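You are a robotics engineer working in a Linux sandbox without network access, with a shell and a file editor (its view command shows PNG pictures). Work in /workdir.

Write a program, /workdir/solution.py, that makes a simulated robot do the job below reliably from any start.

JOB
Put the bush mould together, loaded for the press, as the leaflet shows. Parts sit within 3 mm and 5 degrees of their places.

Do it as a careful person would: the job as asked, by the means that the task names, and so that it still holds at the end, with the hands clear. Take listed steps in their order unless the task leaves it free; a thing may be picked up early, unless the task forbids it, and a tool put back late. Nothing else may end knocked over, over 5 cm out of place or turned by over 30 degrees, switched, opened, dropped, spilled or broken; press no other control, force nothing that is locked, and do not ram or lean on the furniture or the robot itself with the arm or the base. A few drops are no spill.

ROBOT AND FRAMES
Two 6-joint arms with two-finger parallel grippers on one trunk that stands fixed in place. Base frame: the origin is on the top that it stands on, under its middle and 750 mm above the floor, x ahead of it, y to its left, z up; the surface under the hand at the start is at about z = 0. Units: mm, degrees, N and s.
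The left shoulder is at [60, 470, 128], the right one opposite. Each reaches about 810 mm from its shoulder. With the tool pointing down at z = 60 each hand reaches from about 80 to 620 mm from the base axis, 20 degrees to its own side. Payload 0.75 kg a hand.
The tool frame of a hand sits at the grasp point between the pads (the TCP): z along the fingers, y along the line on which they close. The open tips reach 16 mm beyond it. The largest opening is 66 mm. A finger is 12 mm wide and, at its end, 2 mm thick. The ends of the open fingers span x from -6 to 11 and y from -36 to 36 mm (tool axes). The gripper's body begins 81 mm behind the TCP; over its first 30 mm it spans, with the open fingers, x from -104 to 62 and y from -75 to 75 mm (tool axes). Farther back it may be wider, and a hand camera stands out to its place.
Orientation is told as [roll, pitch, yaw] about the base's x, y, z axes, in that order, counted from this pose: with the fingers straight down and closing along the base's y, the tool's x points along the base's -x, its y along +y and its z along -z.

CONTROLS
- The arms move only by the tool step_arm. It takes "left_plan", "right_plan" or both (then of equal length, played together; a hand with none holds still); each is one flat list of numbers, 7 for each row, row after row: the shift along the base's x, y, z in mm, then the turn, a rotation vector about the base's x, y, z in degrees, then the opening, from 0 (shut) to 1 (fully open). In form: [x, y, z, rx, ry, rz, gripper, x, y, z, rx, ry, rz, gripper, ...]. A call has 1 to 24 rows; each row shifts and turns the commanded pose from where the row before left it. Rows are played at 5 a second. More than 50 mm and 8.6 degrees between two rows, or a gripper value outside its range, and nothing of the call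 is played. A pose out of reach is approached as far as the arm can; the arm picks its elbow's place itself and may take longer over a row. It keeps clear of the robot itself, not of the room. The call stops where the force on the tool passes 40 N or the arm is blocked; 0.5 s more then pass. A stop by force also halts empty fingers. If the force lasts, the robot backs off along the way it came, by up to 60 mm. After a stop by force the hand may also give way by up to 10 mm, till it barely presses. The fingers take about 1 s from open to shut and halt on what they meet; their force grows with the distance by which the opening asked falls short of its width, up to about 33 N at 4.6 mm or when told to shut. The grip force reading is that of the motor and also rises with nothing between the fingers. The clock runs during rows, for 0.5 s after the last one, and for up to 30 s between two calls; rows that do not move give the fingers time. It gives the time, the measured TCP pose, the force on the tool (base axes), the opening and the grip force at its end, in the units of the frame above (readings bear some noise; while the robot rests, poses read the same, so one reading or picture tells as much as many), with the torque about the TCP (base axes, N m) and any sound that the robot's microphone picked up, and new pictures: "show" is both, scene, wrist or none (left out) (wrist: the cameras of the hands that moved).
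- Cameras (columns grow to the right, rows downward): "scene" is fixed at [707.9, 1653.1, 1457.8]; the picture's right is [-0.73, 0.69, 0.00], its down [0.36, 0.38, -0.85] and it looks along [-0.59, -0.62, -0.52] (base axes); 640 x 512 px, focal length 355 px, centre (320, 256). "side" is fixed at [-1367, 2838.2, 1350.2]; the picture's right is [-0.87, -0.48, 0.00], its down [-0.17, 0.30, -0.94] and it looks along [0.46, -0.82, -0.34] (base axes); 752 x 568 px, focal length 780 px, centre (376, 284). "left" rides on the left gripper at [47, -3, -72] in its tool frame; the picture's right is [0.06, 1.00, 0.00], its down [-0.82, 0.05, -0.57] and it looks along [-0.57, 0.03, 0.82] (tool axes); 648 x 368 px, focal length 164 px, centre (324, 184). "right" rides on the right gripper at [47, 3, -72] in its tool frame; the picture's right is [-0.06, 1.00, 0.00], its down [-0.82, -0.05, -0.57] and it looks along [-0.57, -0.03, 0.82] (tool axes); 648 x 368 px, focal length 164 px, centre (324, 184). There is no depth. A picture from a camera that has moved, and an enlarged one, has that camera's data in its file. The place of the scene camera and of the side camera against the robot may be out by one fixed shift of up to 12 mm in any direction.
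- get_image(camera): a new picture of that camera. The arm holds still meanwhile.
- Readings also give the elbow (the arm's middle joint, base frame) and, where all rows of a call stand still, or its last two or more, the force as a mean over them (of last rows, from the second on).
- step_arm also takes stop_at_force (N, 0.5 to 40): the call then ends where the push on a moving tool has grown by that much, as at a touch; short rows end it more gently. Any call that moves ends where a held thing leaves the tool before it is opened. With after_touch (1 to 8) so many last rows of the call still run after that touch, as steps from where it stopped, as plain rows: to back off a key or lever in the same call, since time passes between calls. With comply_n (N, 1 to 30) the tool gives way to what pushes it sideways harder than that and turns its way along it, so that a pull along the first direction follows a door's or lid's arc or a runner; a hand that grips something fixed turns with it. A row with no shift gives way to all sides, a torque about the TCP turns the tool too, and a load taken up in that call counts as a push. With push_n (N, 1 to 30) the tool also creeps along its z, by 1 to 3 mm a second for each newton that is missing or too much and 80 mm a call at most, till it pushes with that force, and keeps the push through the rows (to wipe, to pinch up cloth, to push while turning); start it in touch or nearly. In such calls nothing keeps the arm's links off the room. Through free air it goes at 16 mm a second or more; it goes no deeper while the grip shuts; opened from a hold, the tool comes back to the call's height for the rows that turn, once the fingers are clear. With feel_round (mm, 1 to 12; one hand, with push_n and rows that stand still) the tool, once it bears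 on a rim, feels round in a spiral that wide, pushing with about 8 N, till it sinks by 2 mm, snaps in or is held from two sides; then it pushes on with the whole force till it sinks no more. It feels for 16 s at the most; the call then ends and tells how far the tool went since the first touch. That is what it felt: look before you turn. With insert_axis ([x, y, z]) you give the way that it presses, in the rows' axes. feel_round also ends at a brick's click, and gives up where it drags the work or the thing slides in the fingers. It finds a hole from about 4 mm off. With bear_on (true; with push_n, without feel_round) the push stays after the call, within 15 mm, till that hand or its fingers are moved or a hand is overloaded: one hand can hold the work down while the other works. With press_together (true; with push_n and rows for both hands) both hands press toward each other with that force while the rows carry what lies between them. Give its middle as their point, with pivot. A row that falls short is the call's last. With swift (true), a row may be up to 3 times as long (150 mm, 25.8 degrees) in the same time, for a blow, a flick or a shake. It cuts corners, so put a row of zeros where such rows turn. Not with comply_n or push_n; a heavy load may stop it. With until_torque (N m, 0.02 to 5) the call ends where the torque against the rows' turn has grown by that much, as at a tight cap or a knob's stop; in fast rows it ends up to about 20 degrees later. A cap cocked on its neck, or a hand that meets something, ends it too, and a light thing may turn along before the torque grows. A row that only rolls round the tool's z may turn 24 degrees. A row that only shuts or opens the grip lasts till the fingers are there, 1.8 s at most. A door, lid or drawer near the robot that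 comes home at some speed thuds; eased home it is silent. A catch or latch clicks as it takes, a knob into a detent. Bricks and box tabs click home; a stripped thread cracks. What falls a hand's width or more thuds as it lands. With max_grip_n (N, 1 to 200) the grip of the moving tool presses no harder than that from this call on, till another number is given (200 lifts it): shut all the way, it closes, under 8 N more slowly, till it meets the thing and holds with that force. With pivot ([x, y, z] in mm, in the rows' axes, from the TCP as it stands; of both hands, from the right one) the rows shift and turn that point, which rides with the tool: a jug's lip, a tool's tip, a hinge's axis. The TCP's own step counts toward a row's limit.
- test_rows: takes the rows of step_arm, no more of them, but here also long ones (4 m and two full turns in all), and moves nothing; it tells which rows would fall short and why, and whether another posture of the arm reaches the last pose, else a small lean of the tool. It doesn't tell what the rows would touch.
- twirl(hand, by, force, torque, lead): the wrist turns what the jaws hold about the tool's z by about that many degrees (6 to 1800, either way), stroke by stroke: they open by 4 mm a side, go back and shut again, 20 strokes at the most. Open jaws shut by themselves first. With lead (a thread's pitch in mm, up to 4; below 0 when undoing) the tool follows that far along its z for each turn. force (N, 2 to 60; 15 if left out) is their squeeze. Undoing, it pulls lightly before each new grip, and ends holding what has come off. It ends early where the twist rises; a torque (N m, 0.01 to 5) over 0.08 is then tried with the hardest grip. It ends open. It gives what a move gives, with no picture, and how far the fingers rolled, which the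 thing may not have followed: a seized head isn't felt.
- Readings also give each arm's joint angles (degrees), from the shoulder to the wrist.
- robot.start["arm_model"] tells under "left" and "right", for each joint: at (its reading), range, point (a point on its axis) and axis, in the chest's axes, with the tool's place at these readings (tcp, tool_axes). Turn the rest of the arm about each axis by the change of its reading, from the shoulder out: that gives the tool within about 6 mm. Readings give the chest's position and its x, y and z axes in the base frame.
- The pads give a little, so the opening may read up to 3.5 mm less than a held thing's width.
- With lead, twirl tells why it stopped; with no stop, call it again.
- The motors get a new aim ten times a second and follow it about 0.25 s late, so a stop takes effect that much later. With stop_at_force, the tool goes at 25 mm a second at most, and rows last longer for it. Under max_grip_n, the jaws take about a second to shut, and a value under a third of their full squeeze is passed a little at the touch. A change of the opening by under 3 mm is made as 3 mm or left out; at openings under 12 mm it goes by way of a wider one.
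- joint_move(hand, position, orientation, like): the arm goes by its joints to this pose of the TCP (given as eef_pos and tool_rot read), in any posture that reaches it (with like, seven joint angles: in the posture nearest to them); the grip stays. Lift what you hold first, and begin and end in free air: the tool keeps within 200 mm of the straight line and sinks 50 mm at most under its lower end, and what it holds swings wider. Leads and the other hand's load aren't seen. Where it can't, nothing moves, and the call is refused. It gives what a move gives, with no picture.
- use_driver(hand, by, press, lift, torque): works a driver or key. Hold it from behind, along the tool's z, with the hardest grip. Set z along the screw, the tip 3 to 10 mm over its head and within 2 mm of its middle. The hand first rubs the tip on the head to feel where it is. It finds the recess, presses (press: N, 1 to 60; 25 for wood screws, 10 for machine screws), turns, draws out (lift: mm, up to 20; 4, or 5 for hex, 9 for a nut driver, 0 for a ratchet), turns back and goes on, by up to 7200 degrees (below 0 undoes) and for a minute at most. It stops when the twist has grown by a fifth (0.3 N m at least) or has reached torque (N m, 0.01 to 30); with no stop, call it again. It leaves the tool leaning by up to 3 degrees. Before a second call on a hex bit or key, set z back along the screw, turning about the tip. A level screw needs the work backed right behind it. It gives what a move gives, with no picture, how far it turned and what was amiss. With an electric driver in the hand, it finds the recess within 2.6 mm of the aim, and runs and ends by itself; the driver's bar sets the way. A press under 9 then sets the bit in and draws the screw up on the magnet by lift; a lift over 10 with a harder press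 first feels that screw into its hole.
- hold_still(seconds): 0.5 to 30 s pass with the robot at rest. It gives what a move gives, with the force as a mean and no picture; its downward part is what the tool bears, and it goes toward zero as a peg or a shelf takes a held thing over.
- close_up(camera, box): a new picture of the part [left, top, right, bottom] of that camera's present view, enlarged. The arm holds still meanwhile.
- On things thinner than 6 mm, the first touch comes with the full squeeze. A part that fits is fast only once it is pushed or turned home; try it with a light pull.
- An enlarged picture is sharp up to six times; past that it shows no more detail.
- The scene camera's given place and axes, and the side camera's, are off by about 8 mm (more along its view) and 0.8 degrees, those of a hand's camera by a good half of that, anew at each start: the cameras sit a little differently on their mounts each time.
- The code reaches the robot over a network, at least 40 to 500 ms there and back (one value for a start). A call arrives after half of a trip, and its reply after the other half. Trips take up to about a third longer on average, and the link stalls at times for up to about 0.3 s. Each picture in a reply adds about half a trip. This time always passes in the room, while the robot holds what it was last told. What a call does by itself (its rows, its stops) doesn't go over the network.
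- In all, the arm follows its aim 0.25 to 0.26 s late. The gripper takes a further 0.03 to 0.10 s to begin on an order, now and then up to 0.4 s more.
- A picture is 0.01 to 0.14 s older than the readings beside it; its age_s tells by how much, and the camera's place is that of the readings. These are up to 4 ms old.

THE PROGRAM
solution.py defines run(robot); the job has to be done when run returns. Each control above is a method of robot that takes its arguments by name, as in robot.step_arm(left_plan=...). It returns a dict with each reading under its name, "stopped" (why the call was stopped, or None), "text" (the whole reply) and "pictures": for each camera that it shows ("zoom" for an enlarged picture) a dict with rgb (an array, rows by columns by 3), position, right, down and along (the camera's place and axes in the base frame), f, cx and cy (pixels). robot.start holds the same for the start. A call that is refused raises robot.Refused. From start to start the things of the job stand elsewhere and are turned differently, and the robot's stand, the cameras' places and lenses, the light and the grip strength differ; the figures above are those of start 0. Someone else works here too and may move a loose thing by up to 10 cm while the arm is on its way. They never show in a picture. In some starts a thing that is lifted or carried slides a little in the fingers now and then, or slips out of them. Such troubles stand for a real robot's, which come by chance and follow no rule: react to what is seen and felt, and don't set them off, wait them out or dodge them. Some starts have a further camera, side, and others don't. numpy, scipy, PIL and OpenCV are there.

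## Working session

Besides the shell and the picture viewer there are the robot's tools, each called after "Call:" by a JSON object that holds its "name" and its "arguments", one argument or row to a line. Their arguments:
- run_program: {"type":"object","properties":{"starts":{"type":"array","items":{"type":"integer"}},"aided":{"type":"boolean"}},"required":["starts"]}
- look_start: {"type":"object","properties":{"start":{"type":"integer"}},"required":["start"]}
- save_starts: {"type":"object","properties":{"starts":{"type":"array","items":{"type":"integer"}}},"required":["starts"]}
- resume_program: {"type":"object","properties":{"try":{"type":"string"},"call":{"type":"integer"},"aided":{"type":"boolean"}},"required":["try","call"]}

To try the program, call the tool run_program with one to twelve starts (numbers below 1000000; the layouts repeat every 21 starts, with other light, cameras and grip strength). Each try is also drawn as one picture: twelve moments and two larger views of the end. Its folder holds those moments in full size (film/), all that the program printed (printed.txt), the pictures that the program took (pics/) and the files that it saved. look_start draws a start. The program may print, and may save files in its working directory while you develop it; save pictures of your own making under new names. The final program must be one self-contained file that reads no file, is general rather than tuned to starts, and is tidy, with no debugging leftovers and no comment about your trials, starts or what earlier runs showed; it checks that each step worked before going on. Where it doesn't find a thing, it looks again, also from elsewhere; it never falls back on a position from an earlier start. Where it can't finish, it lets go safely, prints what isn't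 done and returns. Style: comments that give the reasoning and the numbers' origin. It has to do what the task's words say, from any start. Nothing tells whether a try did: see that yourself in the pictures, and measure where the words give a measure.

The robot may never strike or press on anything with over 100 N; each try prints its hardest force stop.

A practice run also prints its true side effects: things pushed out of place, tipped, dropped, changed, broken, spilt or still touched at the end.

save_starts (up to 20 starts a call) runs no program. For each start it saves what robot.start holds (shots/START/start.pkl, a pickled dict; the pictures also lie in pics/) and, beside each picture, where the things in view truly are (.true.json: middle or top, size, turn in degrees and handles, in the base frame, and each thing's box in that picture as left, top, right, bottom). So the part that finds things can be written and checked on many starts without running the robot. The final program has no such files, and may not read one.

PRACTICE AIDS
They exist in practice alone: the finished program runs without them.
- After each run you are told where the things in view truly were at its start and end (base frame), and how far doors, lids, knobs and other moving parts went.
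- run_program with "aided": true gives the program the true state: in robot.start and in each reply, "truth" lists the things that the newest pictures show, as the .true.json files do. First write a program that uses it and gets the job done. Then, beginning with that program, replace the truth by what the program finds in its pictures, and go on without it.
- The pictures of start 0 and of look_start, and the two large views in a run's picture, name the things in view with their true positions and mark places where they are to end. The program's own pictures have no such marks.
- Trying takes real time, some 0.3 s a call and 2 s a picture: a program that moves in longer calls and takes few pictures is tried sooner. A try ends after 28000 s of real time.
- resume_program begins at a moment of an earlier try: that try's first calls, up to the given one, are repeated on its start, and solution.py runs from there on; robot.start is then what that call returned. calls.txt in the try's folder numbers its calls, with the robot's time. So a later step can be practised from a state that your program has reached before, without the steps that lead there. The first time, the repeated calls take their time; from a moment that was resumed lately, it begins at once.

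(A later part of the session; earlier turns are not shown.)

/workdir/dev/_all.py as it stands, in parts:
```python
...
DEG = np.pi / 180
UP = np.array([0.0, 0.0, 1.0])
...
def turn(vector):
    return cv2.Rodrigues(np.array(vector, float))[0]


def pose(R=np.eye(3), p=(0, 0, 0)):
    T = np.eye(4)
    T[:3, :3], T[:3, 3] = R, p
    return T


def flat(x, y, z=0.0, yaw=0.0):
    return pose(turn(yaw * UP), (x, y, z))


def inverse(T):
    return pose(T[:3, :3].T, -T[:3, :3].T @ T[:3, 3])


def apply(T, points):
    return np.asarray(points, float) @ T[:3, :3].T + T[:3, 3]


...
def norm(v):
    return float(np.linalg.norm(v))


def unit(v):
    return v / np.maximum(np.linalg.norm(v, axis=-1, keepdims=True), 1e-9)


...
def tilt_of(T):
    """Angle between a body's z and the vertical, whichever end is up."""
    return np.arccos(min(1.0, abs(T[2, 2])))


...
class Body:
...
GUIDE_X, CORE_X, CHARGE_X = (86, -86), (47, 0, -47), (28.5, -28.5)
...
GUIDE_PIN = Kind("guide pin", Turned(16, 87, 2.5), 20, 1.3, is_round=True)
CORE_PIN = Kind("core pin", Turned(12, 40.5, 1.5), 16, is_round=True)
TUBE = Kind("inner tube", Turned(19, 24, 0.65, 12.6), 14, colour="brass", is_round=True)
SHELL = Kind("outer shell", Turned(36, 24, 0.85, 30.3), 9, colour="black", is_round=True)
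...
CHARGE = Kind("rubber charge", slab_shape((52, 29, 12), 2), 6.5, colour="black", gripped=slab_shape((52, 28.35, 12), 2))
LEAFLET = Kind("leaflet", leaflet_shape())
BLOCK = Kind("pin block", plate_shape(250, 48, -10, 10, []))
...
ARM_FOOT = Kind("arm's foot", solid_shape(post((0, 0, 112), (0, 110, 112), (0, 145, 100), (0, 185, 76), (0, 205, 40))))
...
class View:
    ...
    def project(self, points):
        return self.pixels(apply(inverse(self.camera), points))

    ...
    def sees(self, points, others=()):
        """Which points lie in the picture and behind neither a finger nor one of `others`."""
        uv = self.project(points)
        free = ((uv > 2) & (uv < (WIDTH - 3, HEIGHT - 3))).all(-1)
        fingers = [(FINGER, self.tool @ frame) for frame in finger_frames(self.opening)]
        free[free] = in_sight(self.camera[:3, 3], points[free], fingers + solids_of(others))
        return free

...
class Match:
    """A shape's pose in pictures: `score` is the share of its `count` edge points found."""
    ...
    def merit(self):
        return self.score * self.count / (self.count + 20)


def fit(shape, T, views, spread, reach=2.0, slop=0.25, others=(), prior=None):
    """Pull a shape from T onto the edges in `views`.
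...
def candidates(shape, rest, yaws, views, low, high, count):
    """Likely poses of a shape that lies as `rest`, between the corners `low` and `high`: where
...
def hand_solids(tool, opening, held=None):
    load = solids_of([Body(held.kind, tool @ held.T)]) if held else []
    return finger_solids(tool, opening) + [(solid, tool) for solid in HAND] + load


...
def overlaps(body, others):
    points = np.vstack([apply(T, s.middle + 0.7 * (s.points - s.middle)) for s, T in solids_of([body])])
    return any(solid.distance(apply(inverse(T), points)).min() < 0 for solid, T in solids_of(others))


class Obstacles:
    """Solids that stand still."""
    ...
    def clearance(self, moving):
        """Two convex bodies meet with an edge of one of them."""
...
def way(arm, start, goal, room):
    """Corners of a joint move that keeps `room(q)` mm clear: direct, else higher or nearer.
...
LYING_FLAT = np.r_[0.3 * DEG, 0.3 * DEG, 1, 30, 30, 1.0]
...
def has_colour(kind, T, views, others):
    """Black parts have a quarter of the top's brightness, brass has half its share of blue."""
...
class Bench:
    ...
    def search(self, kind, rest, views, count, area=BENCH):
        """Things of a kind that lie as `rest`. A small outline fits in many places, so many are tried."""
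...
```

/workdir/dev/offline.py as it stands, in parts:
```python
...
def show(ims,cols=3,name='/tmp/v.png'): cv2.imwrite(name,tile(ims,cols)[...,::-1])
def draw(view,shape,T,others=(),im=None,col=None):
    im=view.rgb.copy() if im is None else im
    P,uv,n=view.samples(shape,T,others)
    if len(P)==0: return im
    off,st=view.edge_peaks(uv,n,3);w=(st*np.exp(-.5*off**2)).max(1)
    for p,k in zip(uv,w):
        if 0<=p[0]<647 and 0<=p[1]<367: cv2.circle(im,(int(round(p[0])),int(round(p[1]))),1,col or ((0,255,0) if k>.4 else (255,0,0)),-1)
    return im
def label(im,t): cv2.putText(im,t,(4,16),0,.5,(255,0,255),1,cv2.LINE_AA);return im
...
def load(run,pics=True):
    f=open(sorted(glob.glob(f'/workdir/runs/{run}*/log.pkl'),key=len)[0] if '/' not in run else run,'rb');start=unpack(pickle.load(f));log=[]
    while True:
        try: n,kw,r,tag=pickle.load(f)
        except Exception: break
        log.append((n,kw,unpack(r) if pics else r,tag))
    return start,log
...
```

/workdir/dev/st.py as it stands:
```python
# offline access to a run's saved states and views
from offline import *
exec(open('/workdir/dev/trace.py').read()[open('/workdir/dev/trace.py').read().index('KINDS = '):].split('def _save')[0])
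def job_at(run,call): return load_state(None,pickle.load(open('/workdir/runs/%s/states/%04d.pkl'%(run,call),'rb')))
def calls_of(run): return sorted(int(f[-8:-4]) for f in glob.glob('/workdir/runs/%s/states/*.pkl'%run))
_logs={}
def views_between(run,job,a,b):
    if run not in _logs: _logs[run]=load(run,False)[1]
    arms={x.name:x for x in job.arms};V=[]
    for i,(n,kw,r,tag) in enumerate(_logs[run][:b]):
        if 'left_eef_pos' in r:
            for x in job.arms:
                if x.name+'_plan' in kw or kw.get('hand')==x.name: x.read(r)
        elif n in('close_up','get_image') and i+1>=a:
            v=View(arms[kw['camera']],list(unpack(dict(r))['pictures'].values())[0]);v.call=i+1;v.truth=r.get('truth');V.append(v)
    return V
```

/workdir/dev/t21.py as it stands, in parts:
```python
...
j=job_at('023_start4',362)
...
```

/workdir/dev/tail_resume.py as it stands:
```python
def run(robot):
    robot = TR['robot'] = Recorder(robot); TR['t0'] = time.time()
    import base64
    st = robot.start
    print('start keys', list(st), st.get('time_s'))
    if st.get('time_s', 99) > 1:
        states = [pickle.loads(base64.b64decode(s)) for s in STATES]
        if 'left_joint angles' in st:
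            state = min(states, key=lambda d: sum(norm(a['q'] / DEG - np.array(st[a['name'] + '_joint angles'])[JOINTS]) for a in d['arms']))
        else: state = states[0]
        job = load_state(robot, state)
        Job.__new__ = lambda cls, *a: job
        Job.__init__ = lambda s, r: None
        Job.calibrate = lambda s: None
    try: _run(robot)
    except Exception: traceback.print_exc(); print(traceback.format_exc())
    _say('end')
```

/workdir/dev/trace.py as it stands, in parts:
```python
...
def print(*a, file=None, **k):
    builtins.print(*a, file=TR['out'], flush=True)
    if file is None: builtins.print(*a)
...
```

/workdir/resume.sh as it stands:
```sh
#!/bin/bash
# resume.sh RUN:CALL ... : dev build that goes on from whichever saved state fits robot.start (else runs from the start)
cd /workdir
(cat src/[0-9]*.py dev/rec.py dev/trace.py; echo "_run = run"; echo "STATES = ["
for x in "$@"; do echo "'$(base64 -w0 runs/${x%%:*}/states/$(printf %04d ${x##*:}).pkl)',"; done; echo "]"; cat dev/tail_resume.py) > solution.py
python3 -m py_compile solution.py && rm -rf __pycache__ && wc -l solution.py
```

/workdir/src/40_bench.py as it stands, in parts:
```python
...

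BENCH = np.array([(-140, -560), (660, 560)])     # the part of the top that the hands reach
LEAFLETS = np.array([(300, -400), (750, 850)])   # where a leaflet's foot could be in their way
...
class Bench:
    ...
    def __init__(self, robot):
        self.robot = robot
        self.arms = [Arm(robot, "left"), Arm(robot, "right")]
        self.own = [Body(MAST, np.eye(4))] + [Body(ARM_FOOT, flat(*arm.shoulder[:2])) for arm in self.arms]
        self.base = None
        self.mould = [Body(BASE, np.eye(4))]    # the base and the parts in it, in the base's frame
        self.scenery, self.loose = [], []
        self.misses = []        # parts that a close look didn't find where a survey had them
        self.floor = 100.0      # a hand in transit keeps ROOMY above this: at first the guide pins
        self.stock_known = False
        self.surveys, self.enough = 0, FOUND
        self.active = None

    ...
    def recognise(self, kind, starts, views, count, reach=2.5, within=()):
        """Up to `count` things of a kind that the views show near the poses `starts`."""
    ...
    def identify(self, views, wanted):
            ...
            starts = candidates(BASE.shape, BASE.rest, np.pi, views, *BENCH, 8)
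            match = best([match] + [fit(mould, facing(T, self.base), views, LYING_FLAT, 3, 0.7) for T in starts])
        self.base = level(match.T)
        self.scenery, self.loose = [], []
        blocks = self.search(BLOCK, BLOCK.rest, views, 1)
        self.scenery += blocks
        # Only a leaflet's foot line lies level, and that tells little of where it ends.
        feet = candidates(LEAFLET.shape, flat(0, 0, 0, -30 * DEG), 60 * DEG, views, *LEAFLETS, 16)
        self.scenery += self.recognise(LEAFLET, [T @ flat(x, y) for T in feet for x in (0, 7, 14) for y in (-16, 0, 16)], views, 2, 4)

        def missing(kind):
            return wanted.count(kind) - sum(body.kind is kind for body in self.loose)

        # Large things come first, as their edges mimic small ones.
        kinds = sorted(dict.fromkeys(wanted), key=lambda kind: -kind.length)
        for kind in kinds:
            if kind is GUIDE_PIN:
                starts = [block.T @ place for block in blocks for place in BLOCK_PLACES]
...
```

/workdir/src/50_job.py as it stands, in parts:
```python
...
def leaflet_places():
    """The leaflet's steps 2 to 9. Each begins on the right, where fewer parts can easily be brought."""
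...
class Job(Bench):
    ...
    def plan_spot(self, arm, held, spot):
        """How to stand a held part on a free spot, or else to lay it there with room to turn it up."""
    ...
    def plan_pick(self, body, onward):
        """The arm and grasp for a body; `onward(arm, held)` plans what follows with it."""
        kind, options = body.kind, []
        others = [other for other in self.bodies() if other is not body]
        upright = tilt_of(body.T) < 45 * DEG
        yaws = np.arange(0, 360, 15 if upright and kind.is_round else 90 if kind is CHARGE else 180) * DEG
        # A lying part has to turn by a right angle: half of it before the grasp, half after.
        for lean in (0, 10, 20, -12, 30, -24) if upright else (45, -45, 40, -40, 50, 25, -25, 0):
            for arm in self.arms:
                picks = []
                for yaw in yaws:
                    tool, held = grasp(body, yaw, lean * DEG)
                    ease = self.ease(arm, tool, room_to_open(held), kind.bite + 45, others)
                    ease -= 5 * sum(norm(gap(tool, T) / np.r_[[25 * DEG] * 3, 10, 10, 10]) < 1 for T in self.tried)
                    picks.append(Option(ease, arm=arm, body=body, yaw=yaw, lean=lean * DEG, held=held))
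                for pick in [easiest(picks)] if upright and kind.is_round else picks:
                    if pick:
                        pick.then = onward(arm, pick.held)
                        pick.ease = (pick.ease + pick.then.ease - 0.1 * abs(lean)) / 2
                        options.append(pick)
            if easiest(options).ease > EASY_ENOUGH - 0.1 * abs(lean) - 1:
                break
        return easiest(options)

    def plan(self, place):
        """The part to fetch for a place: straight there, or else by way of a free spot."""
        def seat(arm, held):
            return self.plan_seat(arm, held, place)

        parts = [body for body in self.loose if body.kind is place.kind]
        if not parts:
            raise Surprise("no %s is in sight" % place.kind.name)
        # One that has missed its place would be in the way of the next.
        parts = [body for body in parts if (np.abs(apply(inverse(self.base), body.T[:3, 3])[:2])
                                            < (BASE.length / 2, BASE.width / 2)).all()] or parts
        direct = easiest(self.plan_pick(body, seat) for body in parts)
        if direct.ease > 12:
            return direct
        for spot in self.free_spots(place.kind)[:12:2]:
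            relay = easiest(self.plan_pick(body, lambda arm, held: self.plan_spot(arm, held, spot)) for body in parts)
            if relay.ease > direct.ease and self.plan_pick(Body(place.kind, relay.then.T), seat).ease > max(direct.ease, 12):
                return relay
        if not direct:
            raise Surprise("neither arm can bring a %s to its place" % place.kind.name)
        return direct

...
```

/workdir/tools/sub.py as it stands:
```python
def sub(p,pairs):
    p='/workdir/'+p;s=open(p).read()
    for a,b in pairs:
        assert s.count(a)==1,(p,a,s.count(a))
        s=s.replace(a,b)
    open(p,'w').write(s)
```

View /tmp/v.png

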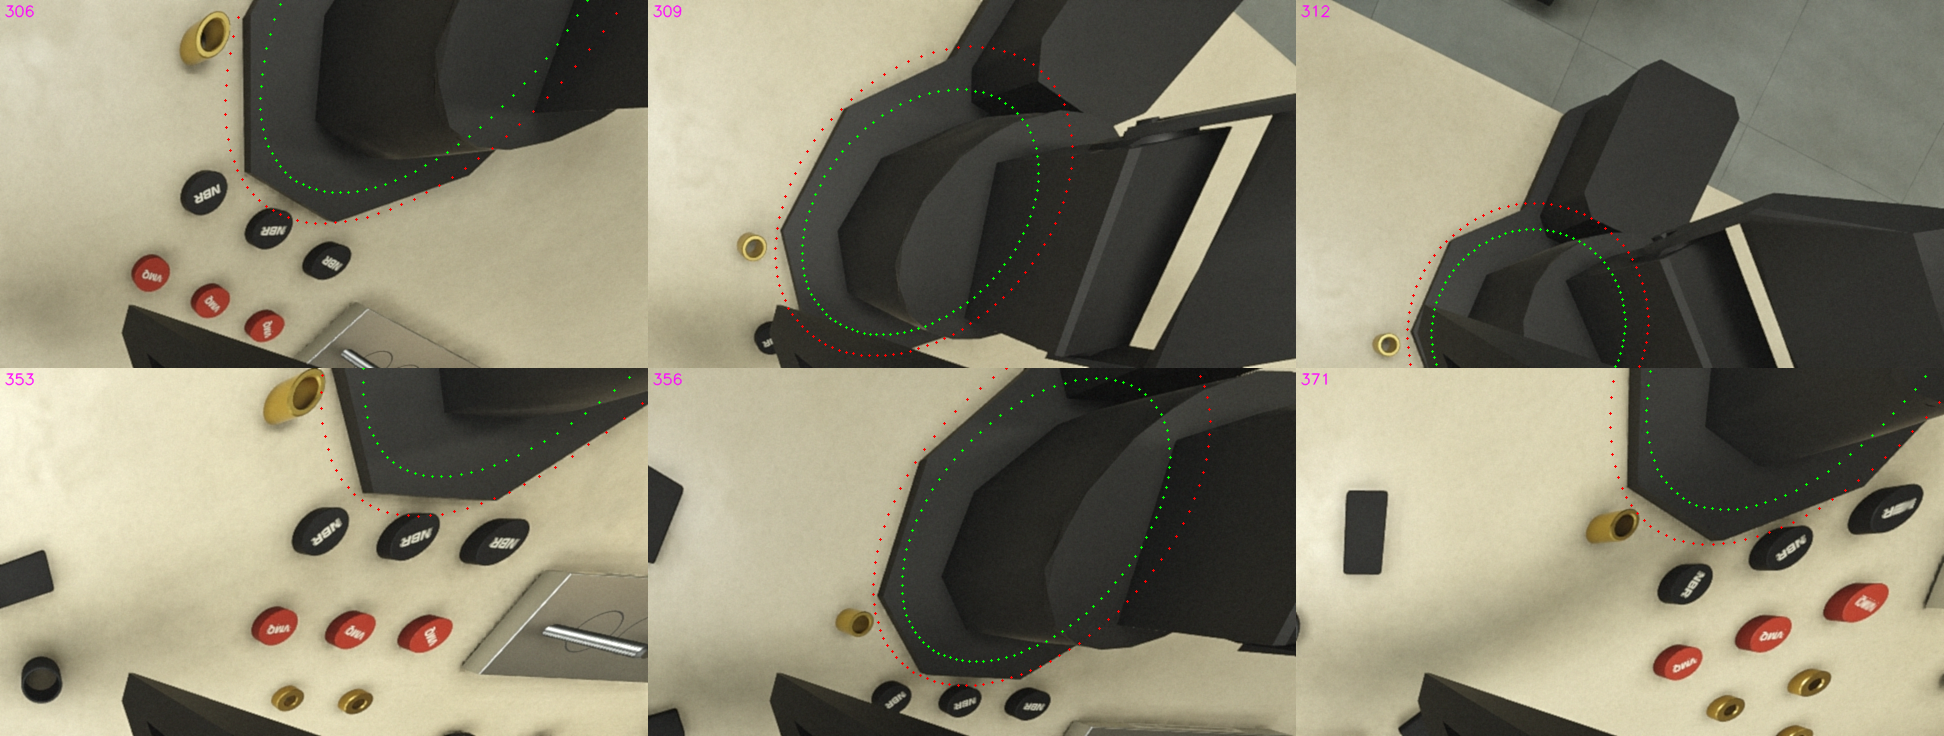

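```bash
cd /workdir/dev; cat > t25.py <<'E'
from st import *
import re
start,out=pickle.load(open('/workdir/runs/019_start5/guard.pkl','rb'))
rows=[]
for name,foot,Ts,t in out:
    if not foot: continue
    c=np.array([60,470*(1 if name=='left' else -1)])
    m=re.search(r"\(row (\d+): the arm would meet the robot's body; short by ([\d.]+)",t)
    if m: k=int(m[1])-2;T=Ts[k];d=norm(T[:2,3]-c)+float(m[2])
    elif 'every row' in t: T=Ts[-1];d=94
    else: continue
    u=unit(T[:2,3]-c);T=pose(T[:3,:3],np.r_[c+d*u,T[2,3]])
    ob=Obstacles([(ARM_FOOT.shape.solids[0],flat(*c))])
    hs=hand_solids(T,39.6)
    toward=np.degrees(np.arcsin(-T[:2,2]@u))
    rows.append((T[2,3],toward,d,ob.clearance(hs[:2]),ob.clearance(hs[2:]),np.degrees(np.arctan2(u[1],u[0]))*np.sign(c[1])))
rows=np.array(rows)
r=rows[(rows[:,0]<=60)&(rows[:,1]>12)];print(r[np.argsort(r[:,1])].round())
E
python3 t25.py
cat > t26.py <<'E'
from st import *
for run in sys.argv[1:]:
    c=calls_of(run);j=job_at(run,c[0]);V=views_between(run,j,c[0]+1,c[0]+31)
    V=[v for v in V if 300<v.f<340]
    o=[]
    for kind,rest in [(k,k.rest) for k in(SHELL,TUBE,CORE_PIN,CHARGE)]+[(k,pose(turn([0,np.pi/2,0]),k.width/2*UP)) for k in (SHELL,TUBE,CORE_PIN,GUIDE_PIN)]:
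        st=candidates(kind.shape,rest,0 if kind.is_round and tilt_of(rest)<1 else np.pi,V,(100,400),(660,560),25)
        ms=sorted((fit(kind.shape,T,V,LYING_FLAT,2.5,.7,j.own) for T in st),key=Match.merit,reverse=True)
        ms=[m for m in ms[:10] if has_colour(kind,m.T,V,j.own)][:1]
        o+=['%s%s %.2f%s'%(kind.name[:7],'~'*(tilt_of(rest)>1),m.merit(),m.T[:2,3].round().astype(int).tolist()) for m in ms]
    print(run,len(V),*o,flush=True)
E
python3 t26.py 025_start21 025_start22 025_start23 025_start24 > /tmp/a.txt & python3 t26.py 025_start26 025_start27 025_start29 025_start31 >/tmp/b.txt; wait; cat /tmp/a.txt /tmp/b.txt
```

```text
[[  30.   12.  165.   13.    2.   -8.]
 [  20.   13.  160.    7.    3.  -72.]
 [  20.   13.  162.    9.    5.  -85.]
 [  30.   14.  164.   12.    8. -107.]
 [  60.   14.  140.   -4.   -7.  -87.]
 [  60.   16.  156.    9.    9.  -31.]
 [  20.   16.  159.   17.    5. -101.]
 [  20.   17.  146.   11.  -25.  -59.]
 [  60.   17.  149.    4.   13.  -27.]
 [  60.   19.  129.    2.  -21. -114.]
 [  30.   19.  155.   14.    3.    1.]
 [  30.   21.  155.   14.    6.  -61.]
 [  30.   22.  134.    0.   -6.  -79.]
 [  30.   22.  145.   12.   -2.  -95.]
 [  60.   22.  134.    4.    3. -112.]
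 [  20.   23.  138.    4.  -14.  -83.]
 [  20.   23.  124.   -5.  -17.  -77.]
 [  30.   23.  128.    0.  -13.  -84.]
 [  60.   25.  141.    9.    9. -103.]
 [  30.   26.  137.    7.  -10. -102.]
 [  60.   27.  134.    3.    2.  -69.]
 [  20.   28.  130.    5.  -20.  -46.]
 [  30.   30.  144.   11.   17. -111.]
 [  60.   30.  146.    8.   21.  -85.]
 [  20.   30.  145.    9.   16.    1.]
 [  60.   34.  138.    5.   25.  -76.]
 [  30.   37.  139.    6.   18.  -29.]
 [  60.   37.  143.   11.   25. -108.]
 [  60.   39.  139.    7.   25.  -88.]
 [  30.   40.  124.   -9.    8.  -52.]
 [  20.   40.  125.   -5.    5.  -76.]
 [  30.   40.  133.    1.   14.  -67.]]Traceback (most recent call last):
  File "/workdir/dev/t26.py", line 10, in <module>
    o+=['%s%s %.2f%s'%(kind.name[:7],'~'*(tilt_of(rest)>1),m.merit(),m.T[:2,3].round().astype(int).tolist()) for m in ms]
                                     ~~~^^~~~~~~~~~~~~~~~~
TypeError: can't multiply sequence by non-int of type 'numpy.bool'
Traceback (most recent call last):
  File "/workdir/dev/t26.py", line 10, in <module>
    o+=['%s%s %.2f%s'%(kind.name[:7],'~'*(tilt_of(rest)>1),m.merit(),m.T[:2,3].round().astype(int).tolist()) for m in ms]
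                                     ~~~^^~~~~~~~~~~~~~~~~
TypeError: can't multiply sequence by non-int of type 'numpy.bool'
```

```bash
cd /workdir/tools; python3 - <<'E'
from sub import sub
sub('src/50_job.py',[
("for lean in (0, 10, 20, -12, 30, -24) if upright","for lean in (0, 10, 20, -12, 30, -24, -34, 40, -44, 50) if upright"),
])
E
cd ../dev; sed -i "s/'~'\*(tilt_of(rest)>1)/'~'*int(tilt_of(rest)>1)/" t26.py
python3 t26.py 025_start21 025_start22 025_start23 025_start24 > /tmp/a.txt & python3 t26.py 025_start26 025_start27 025_start29 025_start31 >/tmp/b.txt; wait; cat /tmp/a.txt /tmp/b.txt
cat > t27.py <<'E'
from st import *
j=job_at('025_start31',328);j.loose=[]
places={p.kind:p for p in leaflet_places()}
for kind in (TUBE,CORE_PIN,SHELL,CHARGE):
    print(kind.name)
    for d in (122,128,135,145,160):
        row=''
        for a in range(-130,21,15):
            b=Body(kind,flat(60+(d+kind.width/2-9.5)*np.cos(a*DEG),470+(d+kind.width/2-9.5)*np.sin(a*DEG),0,0.5)@kind.rest);j.loose=[b]
            p=j.plan_pick(b,lambda arm,held: j.plan_spot(arm,held,(200,170)))
            row+='%8s'%('-' if not p else '%d/%d'%(p.ease,round(p.lean/DEG)))
        print(d,row,flush=True)
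E
python3 t27.py
```

```text
025_start21 20 outer s 0.26[549, 545] inner t 0.36[426, 452] core pi 0.29[240, 402] rubber  0.47[557, 562] outer s~ 0.30[567, 567] core pi~ 0.58[525, 504] guide p~ 0.48[498, 540]
025_start22 20 outer s 0.28[231, 407] inner t 0.32[421, 452] core pi 0.30[497, 469] rubber  0.49[550, 567] outer s~ 0.30[537, 563] core pi~ 0.55[519, 507] guide p~ 0.43[526, 483]
025_start23 20 outer s 0.29[538, 560] inner t 0.31[416, 460] core pi 0.31[502, 510] rubber  0.46[545, 579] outer s~ 0.31[226, 422] core pi~ 0.59[514, 517] guide p~ 0.45[283, 555]
025_start24 20 outer s 0.34[558, 553] inner t 0.35[422, 451] core pi 0.34[225, 404] rubber  0.44[565, 570] outer s~ 0.33[556, 555] core pi~ 0.56[570, 528] guide p~ 0.54[494, 536]
025_start26 20 outer s 0.33[255, 522] inner t 0.34[259, 406] core pi 0.32[182, 505] rubber  0.36[186, 485] outer s~ 0.27[148, 442] inner t~ 0.29[253, 551] core pi~ 0.42[467, 529] guide p~ 0.46[486, 548]
025_start27 20 outer s 0.39[157, 465] inner t 0.35[430, 452] core pi 0.33[318, 401] rubber  0.49[565, 567] outer s~ 0.30[549, 533] core pi~ 0.60[531, 506] guide p~ 0.51[551, 490]
025_start29 20 outer s 0.30[559, 557] inner t 0.33[425, 454] core pi 0.31[239, 401] rubber  0.44[564, 574] outer s~ 0.28[553, 561] core pi~ 0.57[524, 506] guide p~ 0.46[496, 540]
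025_start31 20 outer s 0.29[182, 511] inner t 0.70[302, 399] core pi 0.32[244, 480] rubber  0.36[183, 523] outer s~ 0.25[179, 465] inner t~ 0.37[302, 402] core pi~ 0.43[465, 532] guide p~ 0.42[484, 548]
inner tube
122   15/-34  15/-34  15/-34  15/-34  15/-34  15/-34  15/-34  15/-34  15/-34  15/-34  15/-34
128   17/-34  17/-34  17/-34  17/-34  17/-34  17/-34  17/-34  17/-34  17/-34  17/-34  17/-34
135   19/-34  19/-34  19/-34  19/-34  19/-34  19/-34  19/-34  19/-34  19/-34  19/-34  19/-34
145   19/-24  18/-24  18/-24  18/-24  18/-24  18/-24  19/-24  18/-24  18/-24  18/-24  19/-24
160   18/-12  18/-12  18/-12  18/-12  18/-12  18/-12  18/-12  18/-12  18/-12  18/-12  18/-12
core pin
122        -       -       -       -       -       -       -       -       -       -       -
128   16/-34  15/-34  16/-34  15/-34  16/-34  15/-34  16/-34  15/-34  16/-34  15/-34  16/-34
135   19/-34  18/-34  19/-34  18/-34  19/-34  18/-34  19/-34  18/-34  19/-34  18/-34  19/-34
145   19/-24  18/-24  18/-24  18/-24  19/-24  18/-24  18/-24  18/-24  18/-24  17/-24  19/-24
160   18/-12  17/-12  18/-12  17/-12  18/-12  17/-12  18/-12  17/-12  18/-12  17/-12  18/-12
outer shell
122   19/-34  19/-34  19/-34  19/-34  19/-34  19/-34  19/-34  19/-34  19/-34  19/-34  19/-34
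128   16/-24  19/-34  19/-34  19/-34  16/-24  19/-34  19/-34  19/-34  19/-34  19/-34  16/-24
135   18/-24  17/-24  18/-24  17/-24  18/-24  17/-24  18/-24  17/-24  18/-24  17/-24  18/-24
145    16/30  19/-24   16/30  19/-24   16/30  19/-24   16/30  19/-24   16/30  19/-24   16/30
160   20/-12  20/-12  20/-12  20/-12  20/-12  20/-12  20/-12  20/-12  20/-12  20/-12  20/-12
rubber charge
122   15/-34       -       -  13/-34  16/-34  16/-34  13/-34       -       -  15/-34  16/-34
128   17/-34  15/-34   12/50  16/-34  17/-34  17/-34  16/-34   12/50  14/-34  18/-34  18/-34
135   17/-34  18/-34  15/-34  17/-34  17/-34  17/-34  17/-34  15/-34  17/-34  18/-34  18/-34
145   18/-24  18/-24  18/-24  18/-24  18/-24  18/-24  18/-24  18/-24  18/-24  19/-24  19/-24
160   19/-12  19/-12  20/-12  19/-12  19/-12  19/-12  19/-12  20/-12  19/-12  17/-12  19/-12
```

```bash
cd /workdir; for s in 21 22 23 24 25 26 27 28 29 30 31 32; do echo -n "$s: "; grep stock: runs/025_start$s/trace.txt | head -4 | python3 -c "
import sys,re
print(' | '.join(' '.join(re.findall(r\"'leaflet', (\[[^]]*\])\",l)) for l in sys.stdin))"; done
cd dev; cat > t28.py <<'E'
from st import *
ims=[]
for run in ('025_start21','025_start27'):
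    c=calls_of(run);j=job_at(run,c[1]);V=views_between(run,j,c[0]+1,c[0]+31)
    P=np.array([[525,504,6.]])
    vs=[v for v in V if 300<v.f<340 and v.sees(P)[0]][:3]
    for v in vs:
        im=v.rgb.copy()
        for b in j.scenery: draw(v,b.shape,b.T,(),im)
        cv2.circle(im,tuple(v.project(P)[0].astype(int).tolist()),12,(255,0,255),1);ims.append(label(im,run))
show(ims,3)
E
python3 t28.py
```

```text
21: [504, -40, 2] [502, 666, 0]
22: [507, -76, 3] [496, 680, 0] | [508, -68, 1]
23: [507, -68, 3]
24: [505, -50, 3] [498, 677, 0] | [507, -51, 1] | [506, -51, 2] [498, 676, 0]
25: [457, -9, 1] [450, 730, 0] | [457, -9, 1] [449, 727, 1] | [456, -9, 3] [448, 730, 0]
26: [471, 26, 0]
27: [522, -48, 0] [508, 679, 0] | [523, -38, -1]
28: [501, -51, 2] [496, 677, 0] | [503, -52, 2] | [501, -51, 2] [495, 667, 0] | [501, -51, 3] [495, 676, 1]
29: [520, -72, 3] [500, 680, 0] | [523, -65, 1]
30: [456, -95, 2] [441, 629, -1] | [458, -96, -1]
31: [459, 0, 2] [443, 730, 0] | [459, -1, 2] | [458, -1, 3] [442, 729, 0] | [459, 0, 2] [443, 732, 0]
32: [460, -35, 1] [454, 722, 0]
```

View /tmp/v.png

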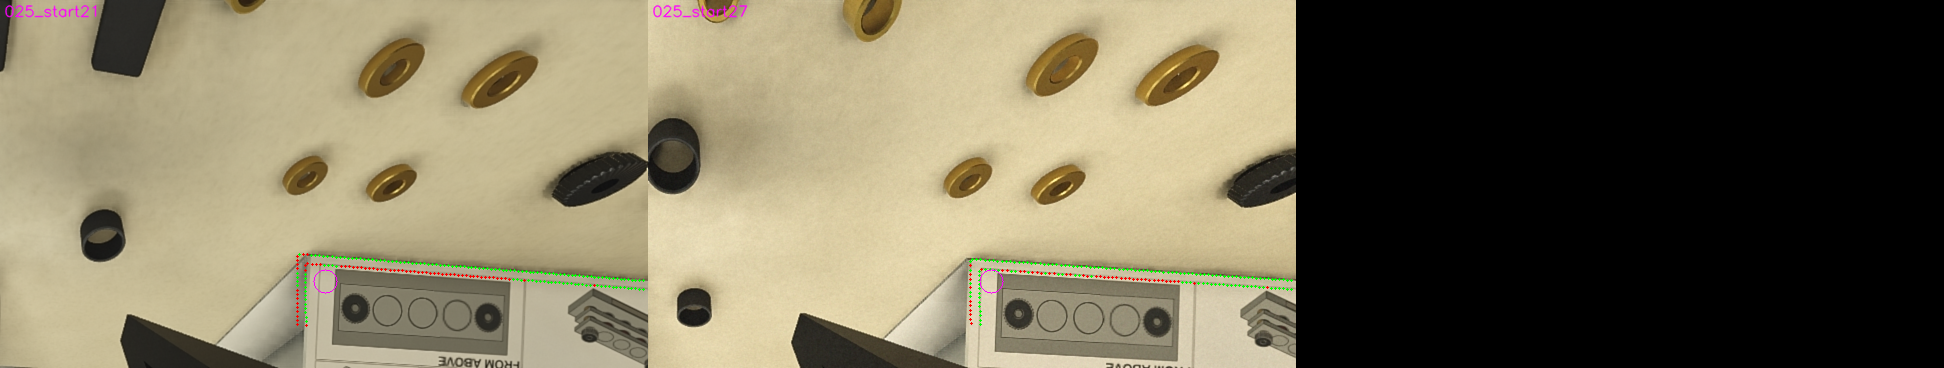

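```bash
cd /workdir/tools; python3 - <<'E'
from sub import sub
sub('src/40_bench.py',[
("BENCH = np.array([(-140, -560), (660, 560)])     # the part of the top that the hands reach",
 "BENCH = np.array([(-140, -560), (660, 475)])     # what the hands reach, short of the next job's things"),
("""        self.scenery, self.loose = [], []
        blocks = self.search(BLOCK, BLOCK.rest, views, 1)
""","""        leaflets = [body for body in self.scenery if body.kind is LEAFLET]
        self.scenery, self.loose = [], []
        blocks = self.search(BLOCK, BLOCK.rest, views, 1)
"""),
("""        self.scenery += self.recognise(LEAFLET, [T @ flat(x, y) for T in feet for x in (0, 7, 14) for y in (-16, 0, 16)], views, 2, 4)
""","""        found = self.recognise(LEAFLET, [T @ flat(x, y) for T in feet for x in (0, 7, 14) for y in (-16, 0, 16)], views, 2, 4)
        # Not every survey shows the neighbouring job's leaflet, yet it is still in the way.
        self.scenery += (found + [body for body in leaflets if not overlaps(body, found)])[:2]
"""),
])
sub('src/50_job.py',[
('"neither arm can bring a %s to its place"','"neither arm can bring the %s to its place"'),
])
E
cd ..; ./resume.sh 025_start31:328; sed -i "s/    print('start keys'.*//" dev/tail_resume.py; ./resume.sh 025_start31:328
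```

```text
1920 solution.py
1920 solution.py
```

Call:
{"name": "resume_program", "arguments": {
  "try": "025_start31",
  "call": 328,
  "aided": true
}}

```text
start 31: the program ran to its end; ended at 1052 s after 283 calls; force stops 0; side effects: none; picture: runs/026_start31/film.png
truly, at the start (base frame, mm): mould base middle [253.0, 23.0, 12.0], turned -102.0 degrees; guide pin middle [412.0, 86.0, 50.0], turned -92.0 degrees; guide pin middle [406.0, -121.0, 50.0], turned -92.0 degrees; core pin middle [463.0, 272.0, 20.0], turned -66.0 degrees; inner tube middle [380.0, 196.0, 12.0], turned -156.0 degrees; outer shell middle [94.0, 101.0, 12.0], turned -31.0 degrees; core pin middle [397.0, -179.0, 20.0], turned -55.0 degrees; inner tube middle [303.0, 399.0, 12.0], turned -144.0 degrees; outer shell middle [120.0, 31.0, 12.0], turned 11.0 degrees; core pin middle [62.0, -37.0, 20.0], turned -179.0 degrees; inner tube middle [207.0, 345.0, 12.0], turned 160.0 degrees; outer shell middle [307.0, 219.0, 12.0], turned 22.0 degrees; cavity plate middle [199.0, -228.0, 12.0], turned -99.0 degrees; pot plate middle [39.0, -187.0, 10.0], turned 115.0 degrees; rubber charge middle [60.0, 186.0, 6.0], turned 157.0 degrees; rubber charge middle [228.0, 195.0, 6.0], turned -70.0 degrees
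truly, at the end (base frame, mm): mould base middle [253.0, 23.0, 12.0], turned -102.0 degrees; guide pin middle [270.0, 106.0, 51.0], turned -90.0 degrees; guide pin middle [235.0, -62.0, 51.0], turned -68.0 degrees; core pin middle [253.0, 23.0, 27.0], turned -46.0 degrees; inner tube middle [243.0, -23.0, 36.0], turned 150.0 degrees; outer shell middle [263.0, 68.0, 36.0], turned -40.0 degrees; core pin middle [244.0, -23.0, 27.0], turned -22.0 degrees; inner tube middle [253.0, 23.0, 36.0], turned 158.0 degrees; outer shell middle [243.0, -24.0, 36.0], turned 1.0 degrees; core pin middle [263.0, 69.0, 27.0], turned 157.0 degrees; inner tube middle [263.0, 69.0, 36.0], turned -58.0 degrees; outer shell middle [253.0, 22.0, 36.0], turned -6.0 degrees; cavity plate middle [253.0, 22.0, 36.0], turned -102.0 degrees; pot plate middle [252.0, 21.0, 58.0], turned 78.0 degrees; rubber charge middle [247.0, -7.0, 58.0], turned 78.0 degrees; rubber charge middle [258.0, 49.0, 58.0], turned -102.0 degrees
The mould is together and loaded.
```

```bash
cd /workdir/dev; cat > fin.py <<'E'
# final offsets of the parts in the base's frame, from the last truth in a dev log
from offline import *
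NOM={'guide pin':(GUIDE_X,51),'core pin':(CORE_X,27.5),'inner tube':(CORE_X,36),'outer shell':(CORE_X,36),'cavity plate':((0,),36),'pot plate':((0,),58),'rubber charge':(CHARGE_X,58),'plunger plate':((0,),75)}
for d in sorted(glob.glob('/workdir/runs/%s*/log.pkl'%sys.argv[1])):
    start,log=load(d,False)
    ts=[r['truth'] for n,k,r,t in log if r.get('truth')]
    t=ts[-1];t=t['things'] if isinstance(t,dict) else t
    b=[x for x in t if x['name']=='mould base']
    if not b: print(d,'no base');continue
    B=flat(*b[0]['centre'][:2],0,b[0]['yaw']*DEG);o=[]
    for name in NOM:
        xs,z=NOM[name];e=[]
        for x in t:
            if x['name']==name:
                p=apply(inverse(B),x['centre']);e.append(min((p-(n,0,z) for n in xs),key=norm))
        if name in('cavity plate','pot plate','rubber charge','plunger plate'): o.append(name.split()[name[0]=='r'][:4]+' '+' '.join('(%4.1f,%4.1f)'%tuple(v[:2]) for v in e))
        elif e: o.append('%s %.1f'%(name.split()[name[0] in 'io'][:4],max(map(norm,e))))
    print(d.split('/')[-2],*o)
E
python3 fin.py 023; python3 fin.py 025; python3 fin.py 026
```

```text
023_start0 guid 1.3 core 1.2 tube 1.1 shel 1.2 cavi (-0.2,-1.0) pot ( 0.8,-1.2) char (-0.1, 0.1) (-0.1,-1.0) plun ( 0.8,-1.2)
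023_start10 guid 1.1 core 0.6 tube 0.8 shel 1.1 cavi ( 1.0, 0.2) pot ( 1.0, 0.2) char ( 0.9, 1.1) ( 0.8, 0.3) plun 
023_start11 guid 0.8 core 1.0 tube 0.8 shel 1.0 cavi (-0.0, 0.0) pot ( 0.1,-1.0) char ( 0.3,-0.4) ( 0.6, 0.6) plun 
023_start13 guid 1.2 core 0.7 tube 0.5 shel 1.1 cavi ( 0.0, 0.0) pot ( 1.1,-0.9) char ( 1.4, 0.6) ( 1.6,-0.4) plun ( 2.0,-0.9)
023_start15 guid 1.0 core 1.4 tube 1.3 shel 0.7 cavi ( 0.0, 0.0) pot ( 0.0, 0.0) char ( 1.5, 0.9) ( 0.6,-0.0) plun 
023_start16 guid 1.1 core 1.3 tube 0.7 shel 2.1 cavi ( 0.1, 1.0) pot ( 1.0,-0.1) char ( 1.8, 0.8) ( 0.3,-0.1) plun 
023_start17 guid 0.5 core 0.7 tube 1.2 shel 1.0 cavi ( 0.0, 0.0) pot ( 0.1,-1.0) char ( 0.5,-0.5) ( 1.6,-0.4) plun 
023_start18 guid 1.0 core 0.8 tube 0.6 shel 1.2 cavi (-1.0, 1.0) pot (-1.0, 0.0) char (-0.5, 0.0) ( 0.5,-0.0) plun 
023_start19 guid 1.3 core 0.9 tube 0.7 shel 1.1 cavi ( 0.0,-0.0) pot ( 0.9,-1.1) char ( 1.4,-1.1) ( 0.6,-0.0) plun 
023_start4 guid 1.1 core 0.6 tube 0.3 shel 311.4 cavi ( 1.0,-0.1) pot (287.6,-19.2) char (-125.5,-125.6) (-204.2,244.7) plun 
023_start6 guid 1.6 core 1.2 tube 1.1 shel 1.4 cavi ( 0.1,-1.0) pot ( 0.0, 0.0) char ( 0.3, 0.5) ( 0.6, 0.5) plun 
023_start9 guid 1.2 core 0.9 tube 0.8 shel 1.6 cavi ( 1.0,-0.1) pot ( 1.0,-0.1) char ( 1.9, 0.8) ( 0.2,-0.1) plun 
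025_start21 guid 0.7 core 1.0 tube 1.1 shel 0.7 cavi (-1.0, 0.2) pot (-1.0, 0.2) char (-1.0, 0.2) (-1.9, 0.3) plun (-0.2,-1.0)
025_start22 guid 1.0 core 0.5 tube 0.0 shel 1.4 cavi ( 1.0, 0.0) pot ( 1.0, 0.0) char ( 0.5, 0.0) ( 0.5, 0.0) plun 
025_start23 guid 0.8 core 0.5 tube 0.2 shel 0.2 cavi ( 0.0, 0.0) pot ( 0.0, 0.0) char ( 1.3, 0.6) (-0.3,-0.5) plun 
025_start24 guid 1.3 core 1.0 tube 1.5 shel 1.0 cavi (-0.0,-0.0) pot ( 1.0,-0.2) char ( 1.0,-0.2) ( 0.9,-0.1) plun 
025_start25 guid 0.5 core 0.9 tube 1.0 shel 1.0 cavi ( 1.0,-0.1) pot ( 1.0,-0.1) char ( 0.6,-1.0) ( 1.4, 0.8) plun 
025_start26 guid 1.2 core 1.3 tube 1.2 shel 1.4 cavi ( 0.0, 0.0) pot ( 1.0,-0.2) char ( 0.1,-0.1) ( 1.1, 0.9) plun 
025_start27 guid 0.8 core 0.5 tube 0.2 shel 1.1 cavi ( 0.1,-1.0) pot ( 0.1,-1.0) char (-0.6,-0.5) ( 0.7,-0.5) plun 
025_start28 guid 1.5 core 0.6 tube 0.4 shel 0.4 cavi ( 1.0, 0.0) pot ( 2.0,-0.9) char ( 0.5,-1.0) ( 0.6,-1.0) plun 
025_start29 guid 1.0 core 0.5 tube 1.0 shel 1.4 cavi (-1.0, 0.0) pot (-2.0, 0.0) char (-1.5, 0.0) (-1.5, 0.0) plun 
025_start30 guid 2.1 core 0.9 tube 0.6 shel 1.6 cavi ( 1.0,-0.1) pot ( 2.0,-0.3) char ( 1.8,-0.2) ( 2.2,-0.3) plun 
025_start31 guid 0.2 core 0.9 tube 315.2 shel 173.5 cavi (256.7,-0.6) pot (249.9,-165.7) char (-90.8,-222.7) (-134.5,-60.2) plun 
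025_start32 guid 1.5 core 1.0 tube 1.0 shel 1.0 cavi (-0.0, 0.0) pot ( 1.0, 0.1) char ( 0.2, 0.6) (-0.3, 0.4) plun 
026_start31 guid 1.4 core 0.9 tube 0.2 shel 1.1 cavi ( 1.0, 0.2) pot ( 2.2,-0.6) char ( 2.1, 0.4) ( 2.0,-0.5) plun 
```

```bash
cd /workdir; for r in 025_start28 025_start29 025_start30 026_start31 025_start23 025_start22; do echo $r; grep -v -E '^\[[^]]*\]     (step|slide)|^\[[^]]*\]        #' runs/$r/trace.txt | awk '/PLAN/{p=($0~/plate|charge/)} p' | grep -E 'SITS|lower|aim: base' | cut -c13-100; done
```

```text
025_start28
   aim: base [0.1 0.  0.3] deg [-0.2 -0.4  0.6] mm #28 merits 0.71/309 0.68/716 [77. 32.
   lower: True [-0.1 -0.2 -0.1] deg [ 0.7 -0.1  1.4] mm F [1.1 2.5 5.6]
   SITS cavity plate [-0.5 -0.1  0.2] deg [ 0.4  0.1 -0.2] mm home 0.67 raised 0.67
   aim: base [ 0.  -0.2 -0.4] deg [-1.5 -0.3  1.6] mm #41 merits 0.71/296 0.61/1167 [77.
   lower: True [ 0.1 -0.1  0. ] deg [ 0.7 -1.5 -1. ] mm F [ 0.7  1.7 -1.4]
   SITS pot plate [-0.6 -0.9 -0.3] deg [-0.4 -0.4  0. ] mm home 0.78 raised 0.79
   aim: base [-0.1 -0.7 -0.5] deg [-0.3 -2.9 -0.1] mm #44 merits 0.69/88 0.60/130 0.67/8
   SITS rubber charge [ 0.1 -0.  -0.1] deg [-0.6 -1.1  0.4] mm home 0.53 raised 0.60
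   aim: base [-0.  -0.9 -0.7] deg [-0.4 -2.9 -0.3] mm #47 merits 0.50/91 0.63/154 0.72/9
   SITS rubber charge [0.1 0.  0.6] deg [-0.5 -1.   0.6] mm home 0.60 raised 0.66
   aim: base [ 0.   0.2 -0.2] deg [-0.7 -1.2 -1.1] mm #50 merits 0.74/153 0.71/371 [ 77.
   lower: True [ 0.1 -0.1  0.2] deg [-0.2  0.2  0.6] mm F [2.4 3.9 5.4]
   SITS plunger plate [-0.6 -0.2  0.5] deg [-0.3  0.1 -0.6] mm home 0.85 raised 0.86
025_start29
   aim: base [ 0.  -0.1  0. ] deg [0.6 0.6 0.1] mm #26 merits 0.78/317 0.74/782 [ 75.  1
   lower: True [ 0.1 -0.2  0.1] deg [-0.4  0.3  1.4] mm F [ 0.6  0.8 -2.7]
   SITS cavity plate [-0.5  0.2  0.2] deg [-0.1 -0.2  0.1] mm home 0.71 raised 0.71
   aim: base [-0.  -0.2 -0.1] deg [0.  0.6 0.8] mm #39 merits 0.79/306 0.62/1520 [ 76.  
   lower: True [ 0.2 -0.4  0.1] deg [0.2 1.4 1. ] mm F [ 0.4  1.1 -1.1]
   SITS pot plate [-1.1 -0.1 -0.1] deg [-0.2 -0.  -0.2] mm home 0.80 raised 0.81
   aim: base [ 0.  -0.2 -0.1] deg [ 0.2  2.1 -0.6] mm #42 merits 0.65/106 0.73/152 0.71/
   SITS rubber charge [ 0. -0.  0.] deg [ 0.5 -0.8 -0. ] mm home 0.82 raised 0.82
   aim: base [ 0.  -0.4 -0.1] deg [ 0.1  0.4 -0.9] mm #45 merits 0.62/91 0.71/165 0.73/1
   SITS rubber charge [ 0.  -0.   0.3] deg [-0.1 -0.1  0.1] mm home 0.64 raised 0.72
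   aim: base [ 0.   0.3 -0.1] deg [-0.   1.7  0. ] mm #48 merits 0.76/155 0.71/503 [ 76.
   lower: True [-0.1  0.   0.1] deg [-0.2  1.6 -0.3] mm F [ 0.5 -0.2  4.9]
   SITS plunger plate [-0.2  0.1  0. ] deg [-0.2 -0.1 -0.1] mm home 0.85 raised 0.85
025_start30
   aim: base [ 0.1 -0.   0.4] deg [-1.  -0.2  1.1] mm #25 merits 0.77/333 0.71/811 [ 84.
   lower: True [ 0.1 -0.1 -0.1] deg [0.3 0.4 0.4] mm F [ 0.2  1.2 -2.4]
   SITS cavity plate [-0.9  0.1  0.1] deg [ 0.2 -0.1 -0.6] mm home 0.73 raised 0.74
   aim: base [-0.1 -0.3  0.2] deg [ 0.1 -0.9  0.5] mm #38 merits 0.83/331 0.64/1468 [ 84
   lower: True [ 0.  -0.1 -0.1] deg [-0.3 -0.5  0.3] mm F [-1.1 -2.1 -2.1]
   SITS pot plate [-0.7 -0.5 -0.2] deg [-0.5  0.2 -1. ] mm home 0.79 raised 0.80
   aim: base [ 0.1 -0.5 -0. ] deg [ 0.3 -2.4 -0.7] mm #41 merits 0.69/94 0.74/176 0.81/1
   SITS rubber charge [ 0.   0.  -0.1] deg [-0.3  0.6  0.1] mm home 0.80 raised 0.81
   aim: base [ 0.1 -0.5  0.1] deg [ 0.3 -2.4 -0.8] mm #44 merits 0.62/85 0.68/136 0.74/7
   SITS rubber charge [0.  0.  1.1] deg [-0.1  0.5  0.1] mm home 0.68 raised 0.69
   aim: base [0.1 0.  0.3] deg [ 0.4 -1.7  0. ] mm #47 merits 0.79/159 0.69/576 [ 84.   
   lower: True [ 0.1  0.  -0.2] deg [-1.2  0.7 -0.3] mm F [-0.6  0.  -1.8]
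   SITS plunger plate [-0.3 -0.1 -0.1] deg [-0.3 -0.3 -0.4] mm home 0.86 raised 0.87
026_start31
   aim: base [ 0.  -0.1 -0. ] deg [-0.5 -0.9 -0. ] mm #4 merits 0.80/311 0.72/734 [81. 3
   lower: True [ 0.3 -0.2 -0.2] deg [0.  0.  0.3] mm F [-0.6 -2.1 -1.9]
   SITS cavity plate [-0.5  0.1  0.2] deg [ 0.7 -0.1 -0.3] mm home 0.77 raised 0.77
   aim: base [ 0.1 -0.1  0.4] deg [-1.4 -1.   0.8] mm #16 merits 0.78/300 0.61/1254 [82.
   lower: True [-0.  -0.1 -0.3] deg [ 0.8 -0.1 -1.4] mm F [-0.8 -2.6  3.4]
   SITS pot plate [-0.9 -0.1 -0. ] deg [ 0.2 -0.3 -0.3] mm home 0.80 raised 0.79
   aim: base [-0.1 -0.6  0.1] deg [-0.7 -2.5 -0.3] mm #19 merits 0.70/85 0.68/140 0.71/9
   SITS rubber charge [-0.   0.  -0.5] deg [0. 0. 0.] mm home 0.72 raised 0.72
   aim: base [-0.2 -0.6  0.1] deg [-0.8 -2.7 -0.6] mm #22 merits 0.58/97 0.65/130 0.64/7
   SITS rubber charge [ 0.  -0.  -0.2] deg [0.7 0.1 0.3] mm home 0.80 raised 0.77
   aim: base [-0.   0.2  0.3] deg [-0.4 -1.8 -1.2] mm #25 merits 0.78/153 0.75/451 [82. 
   lower: True [ 0.3 -0.2 -0.1] deg [-1.2  0.7  0.8] mm F [2.8 8.  0.9]
   SITS plunger plate [-0.6  0.1  0.1] deg [-0.  -0.2 -0.1] mm home 0.81 raised 0.83
025_start23
   aim: base [ 0.1 -0.1  0.2] deg [-0.  -0.1  0.4] mm #25 merits 0.74/312 0.69/881 [ 76.
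   lower: True [0.  0.1 0.1] deg [-0.1  0.4  0. ] mm F [-1.9 -2.6  2.4]
   SITS cavity plate [-0.6 -0.   0.2] deg [ 0.  -0.1 -0.1] mm home 0.64 raised 0.64
   aim: base [-0.3 -0.1 -0.4] deg [-0.1 -0.5  0.7] mm #38 merits 0.72/300 0.59/1432 [ 76
   lower: True [ 0.  -0.1  0.3] deg [1.1 0.4 0.2] mm F [ 0.1  0.7 -2.1]
   SITS pot plate [-1.  -0.3 -0.3] deg [-0.1  0.   0.3] mm home 0.69 raised 0.73
   aim: base [ 0.1  0.5 -0. ] deg [ 0.6 -0.9 -0.7] mm #41 merits 0.72/99 0.72/149 0.68/9
   aim: base [ 0.1  0.5 -0.1] deg [ 0.5 -0.8 -0.8] mm #42 merits 0.73/99 0.72/155 0.68/9
   SITS rubber charge [ 0.   0.  -0.3] deg [-0.2 -1.  -0.2] mm home 0.68 raised 0.69
   aim: base [-0.3  0.4 -0.1] deg [ 1.  -1.1 -0.2] mm #45 merits 0.72/95 0.69/186 0.74/1
   SITS rubber charge [ 0.   0.  -0.5] deg [ 0.9 -0.1  0.2] mm home 0.68 raised 0.77
   aim: base [-0.1  0.4 -0.2] deg [-0.3  0.4  0.5] mm #48 merits 0.75/153 0.65/460 [ 76.
   lower: True [-0.1 -0.   0.2] deg [-0.5 -0.1  1. ] mm F [1.7 3.8 2. ]
   SITS plunger plate [-0.  -0.1 -0. ] deg [ 0.1 -0.3  0.1] mm home 0.81 raised 0.84
025_start22
   aim: base [ 0.1 -0.  -0.1] deg [-0.5  0.5  0.5] mm #25 merits 0.78/319 0.72/761 [ 77.
   lower: True [ 0.1 -0.   0.1] deg [0.3 0.6 1.1] mm F [ 5.4 10.  -7.4]
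   SITS cavity plate [-0.6  0.1  0.3] deg [ 0.2  0.4 -0.2] mm home 0.70 raised 0.70
   aim: base [-0.2 -0.  -0.4] deg [-0.6  0.2  1.2] mm #38 merits 0.78/316 0.62/1466 [ 78
   lower: True [ 0.2 -0.1  0.2] deg [ 0.1 -0.6 -1.6] mm F [1.7 2.7 6.2]
   SITS pot plate [-0.4 -0.7 -0.4] deg [-0.4 -0.1 -0.1] mm home 0.81 raised 0.81
   aim: base [ 0.  -0.4 -0.2] deg [-0.2  0.1 -0.3] mm #41 merits 0.67/89 0.68/144 0.68/9
   SITS rubber charge [ 0.  0. -0.] deg [-0.6 -0.4  0.4] mm home 0.79 raised 0.82
   aim: base [ 0.1 -0.3 -0.2] deg [-0.  -1.5 -0.9] mm #44 merits 0.59/91 0.73/138 0.71/7
   SITS rubber charge [0.  0.  0.7] deg [-0.8  0.4  0. ] mm home 0.69 raised 0.65
   aim: base [ 0.1  0.2 -0.2] deg [ 0.6 -0.4 -0.8] mm #47 merits 0.79/156 0.72/469 [ 78.
   lower: True [-0.  -0.2 -0. ] deg [-1.8  0.6  0.9] mm F [-0.7 -2.3 -0.7]
   SITS plunger plate [-0.  -0.3 -0.1] deg [ 0.1 -0.4  0. ] mm home 0.84 raised 0.85
```

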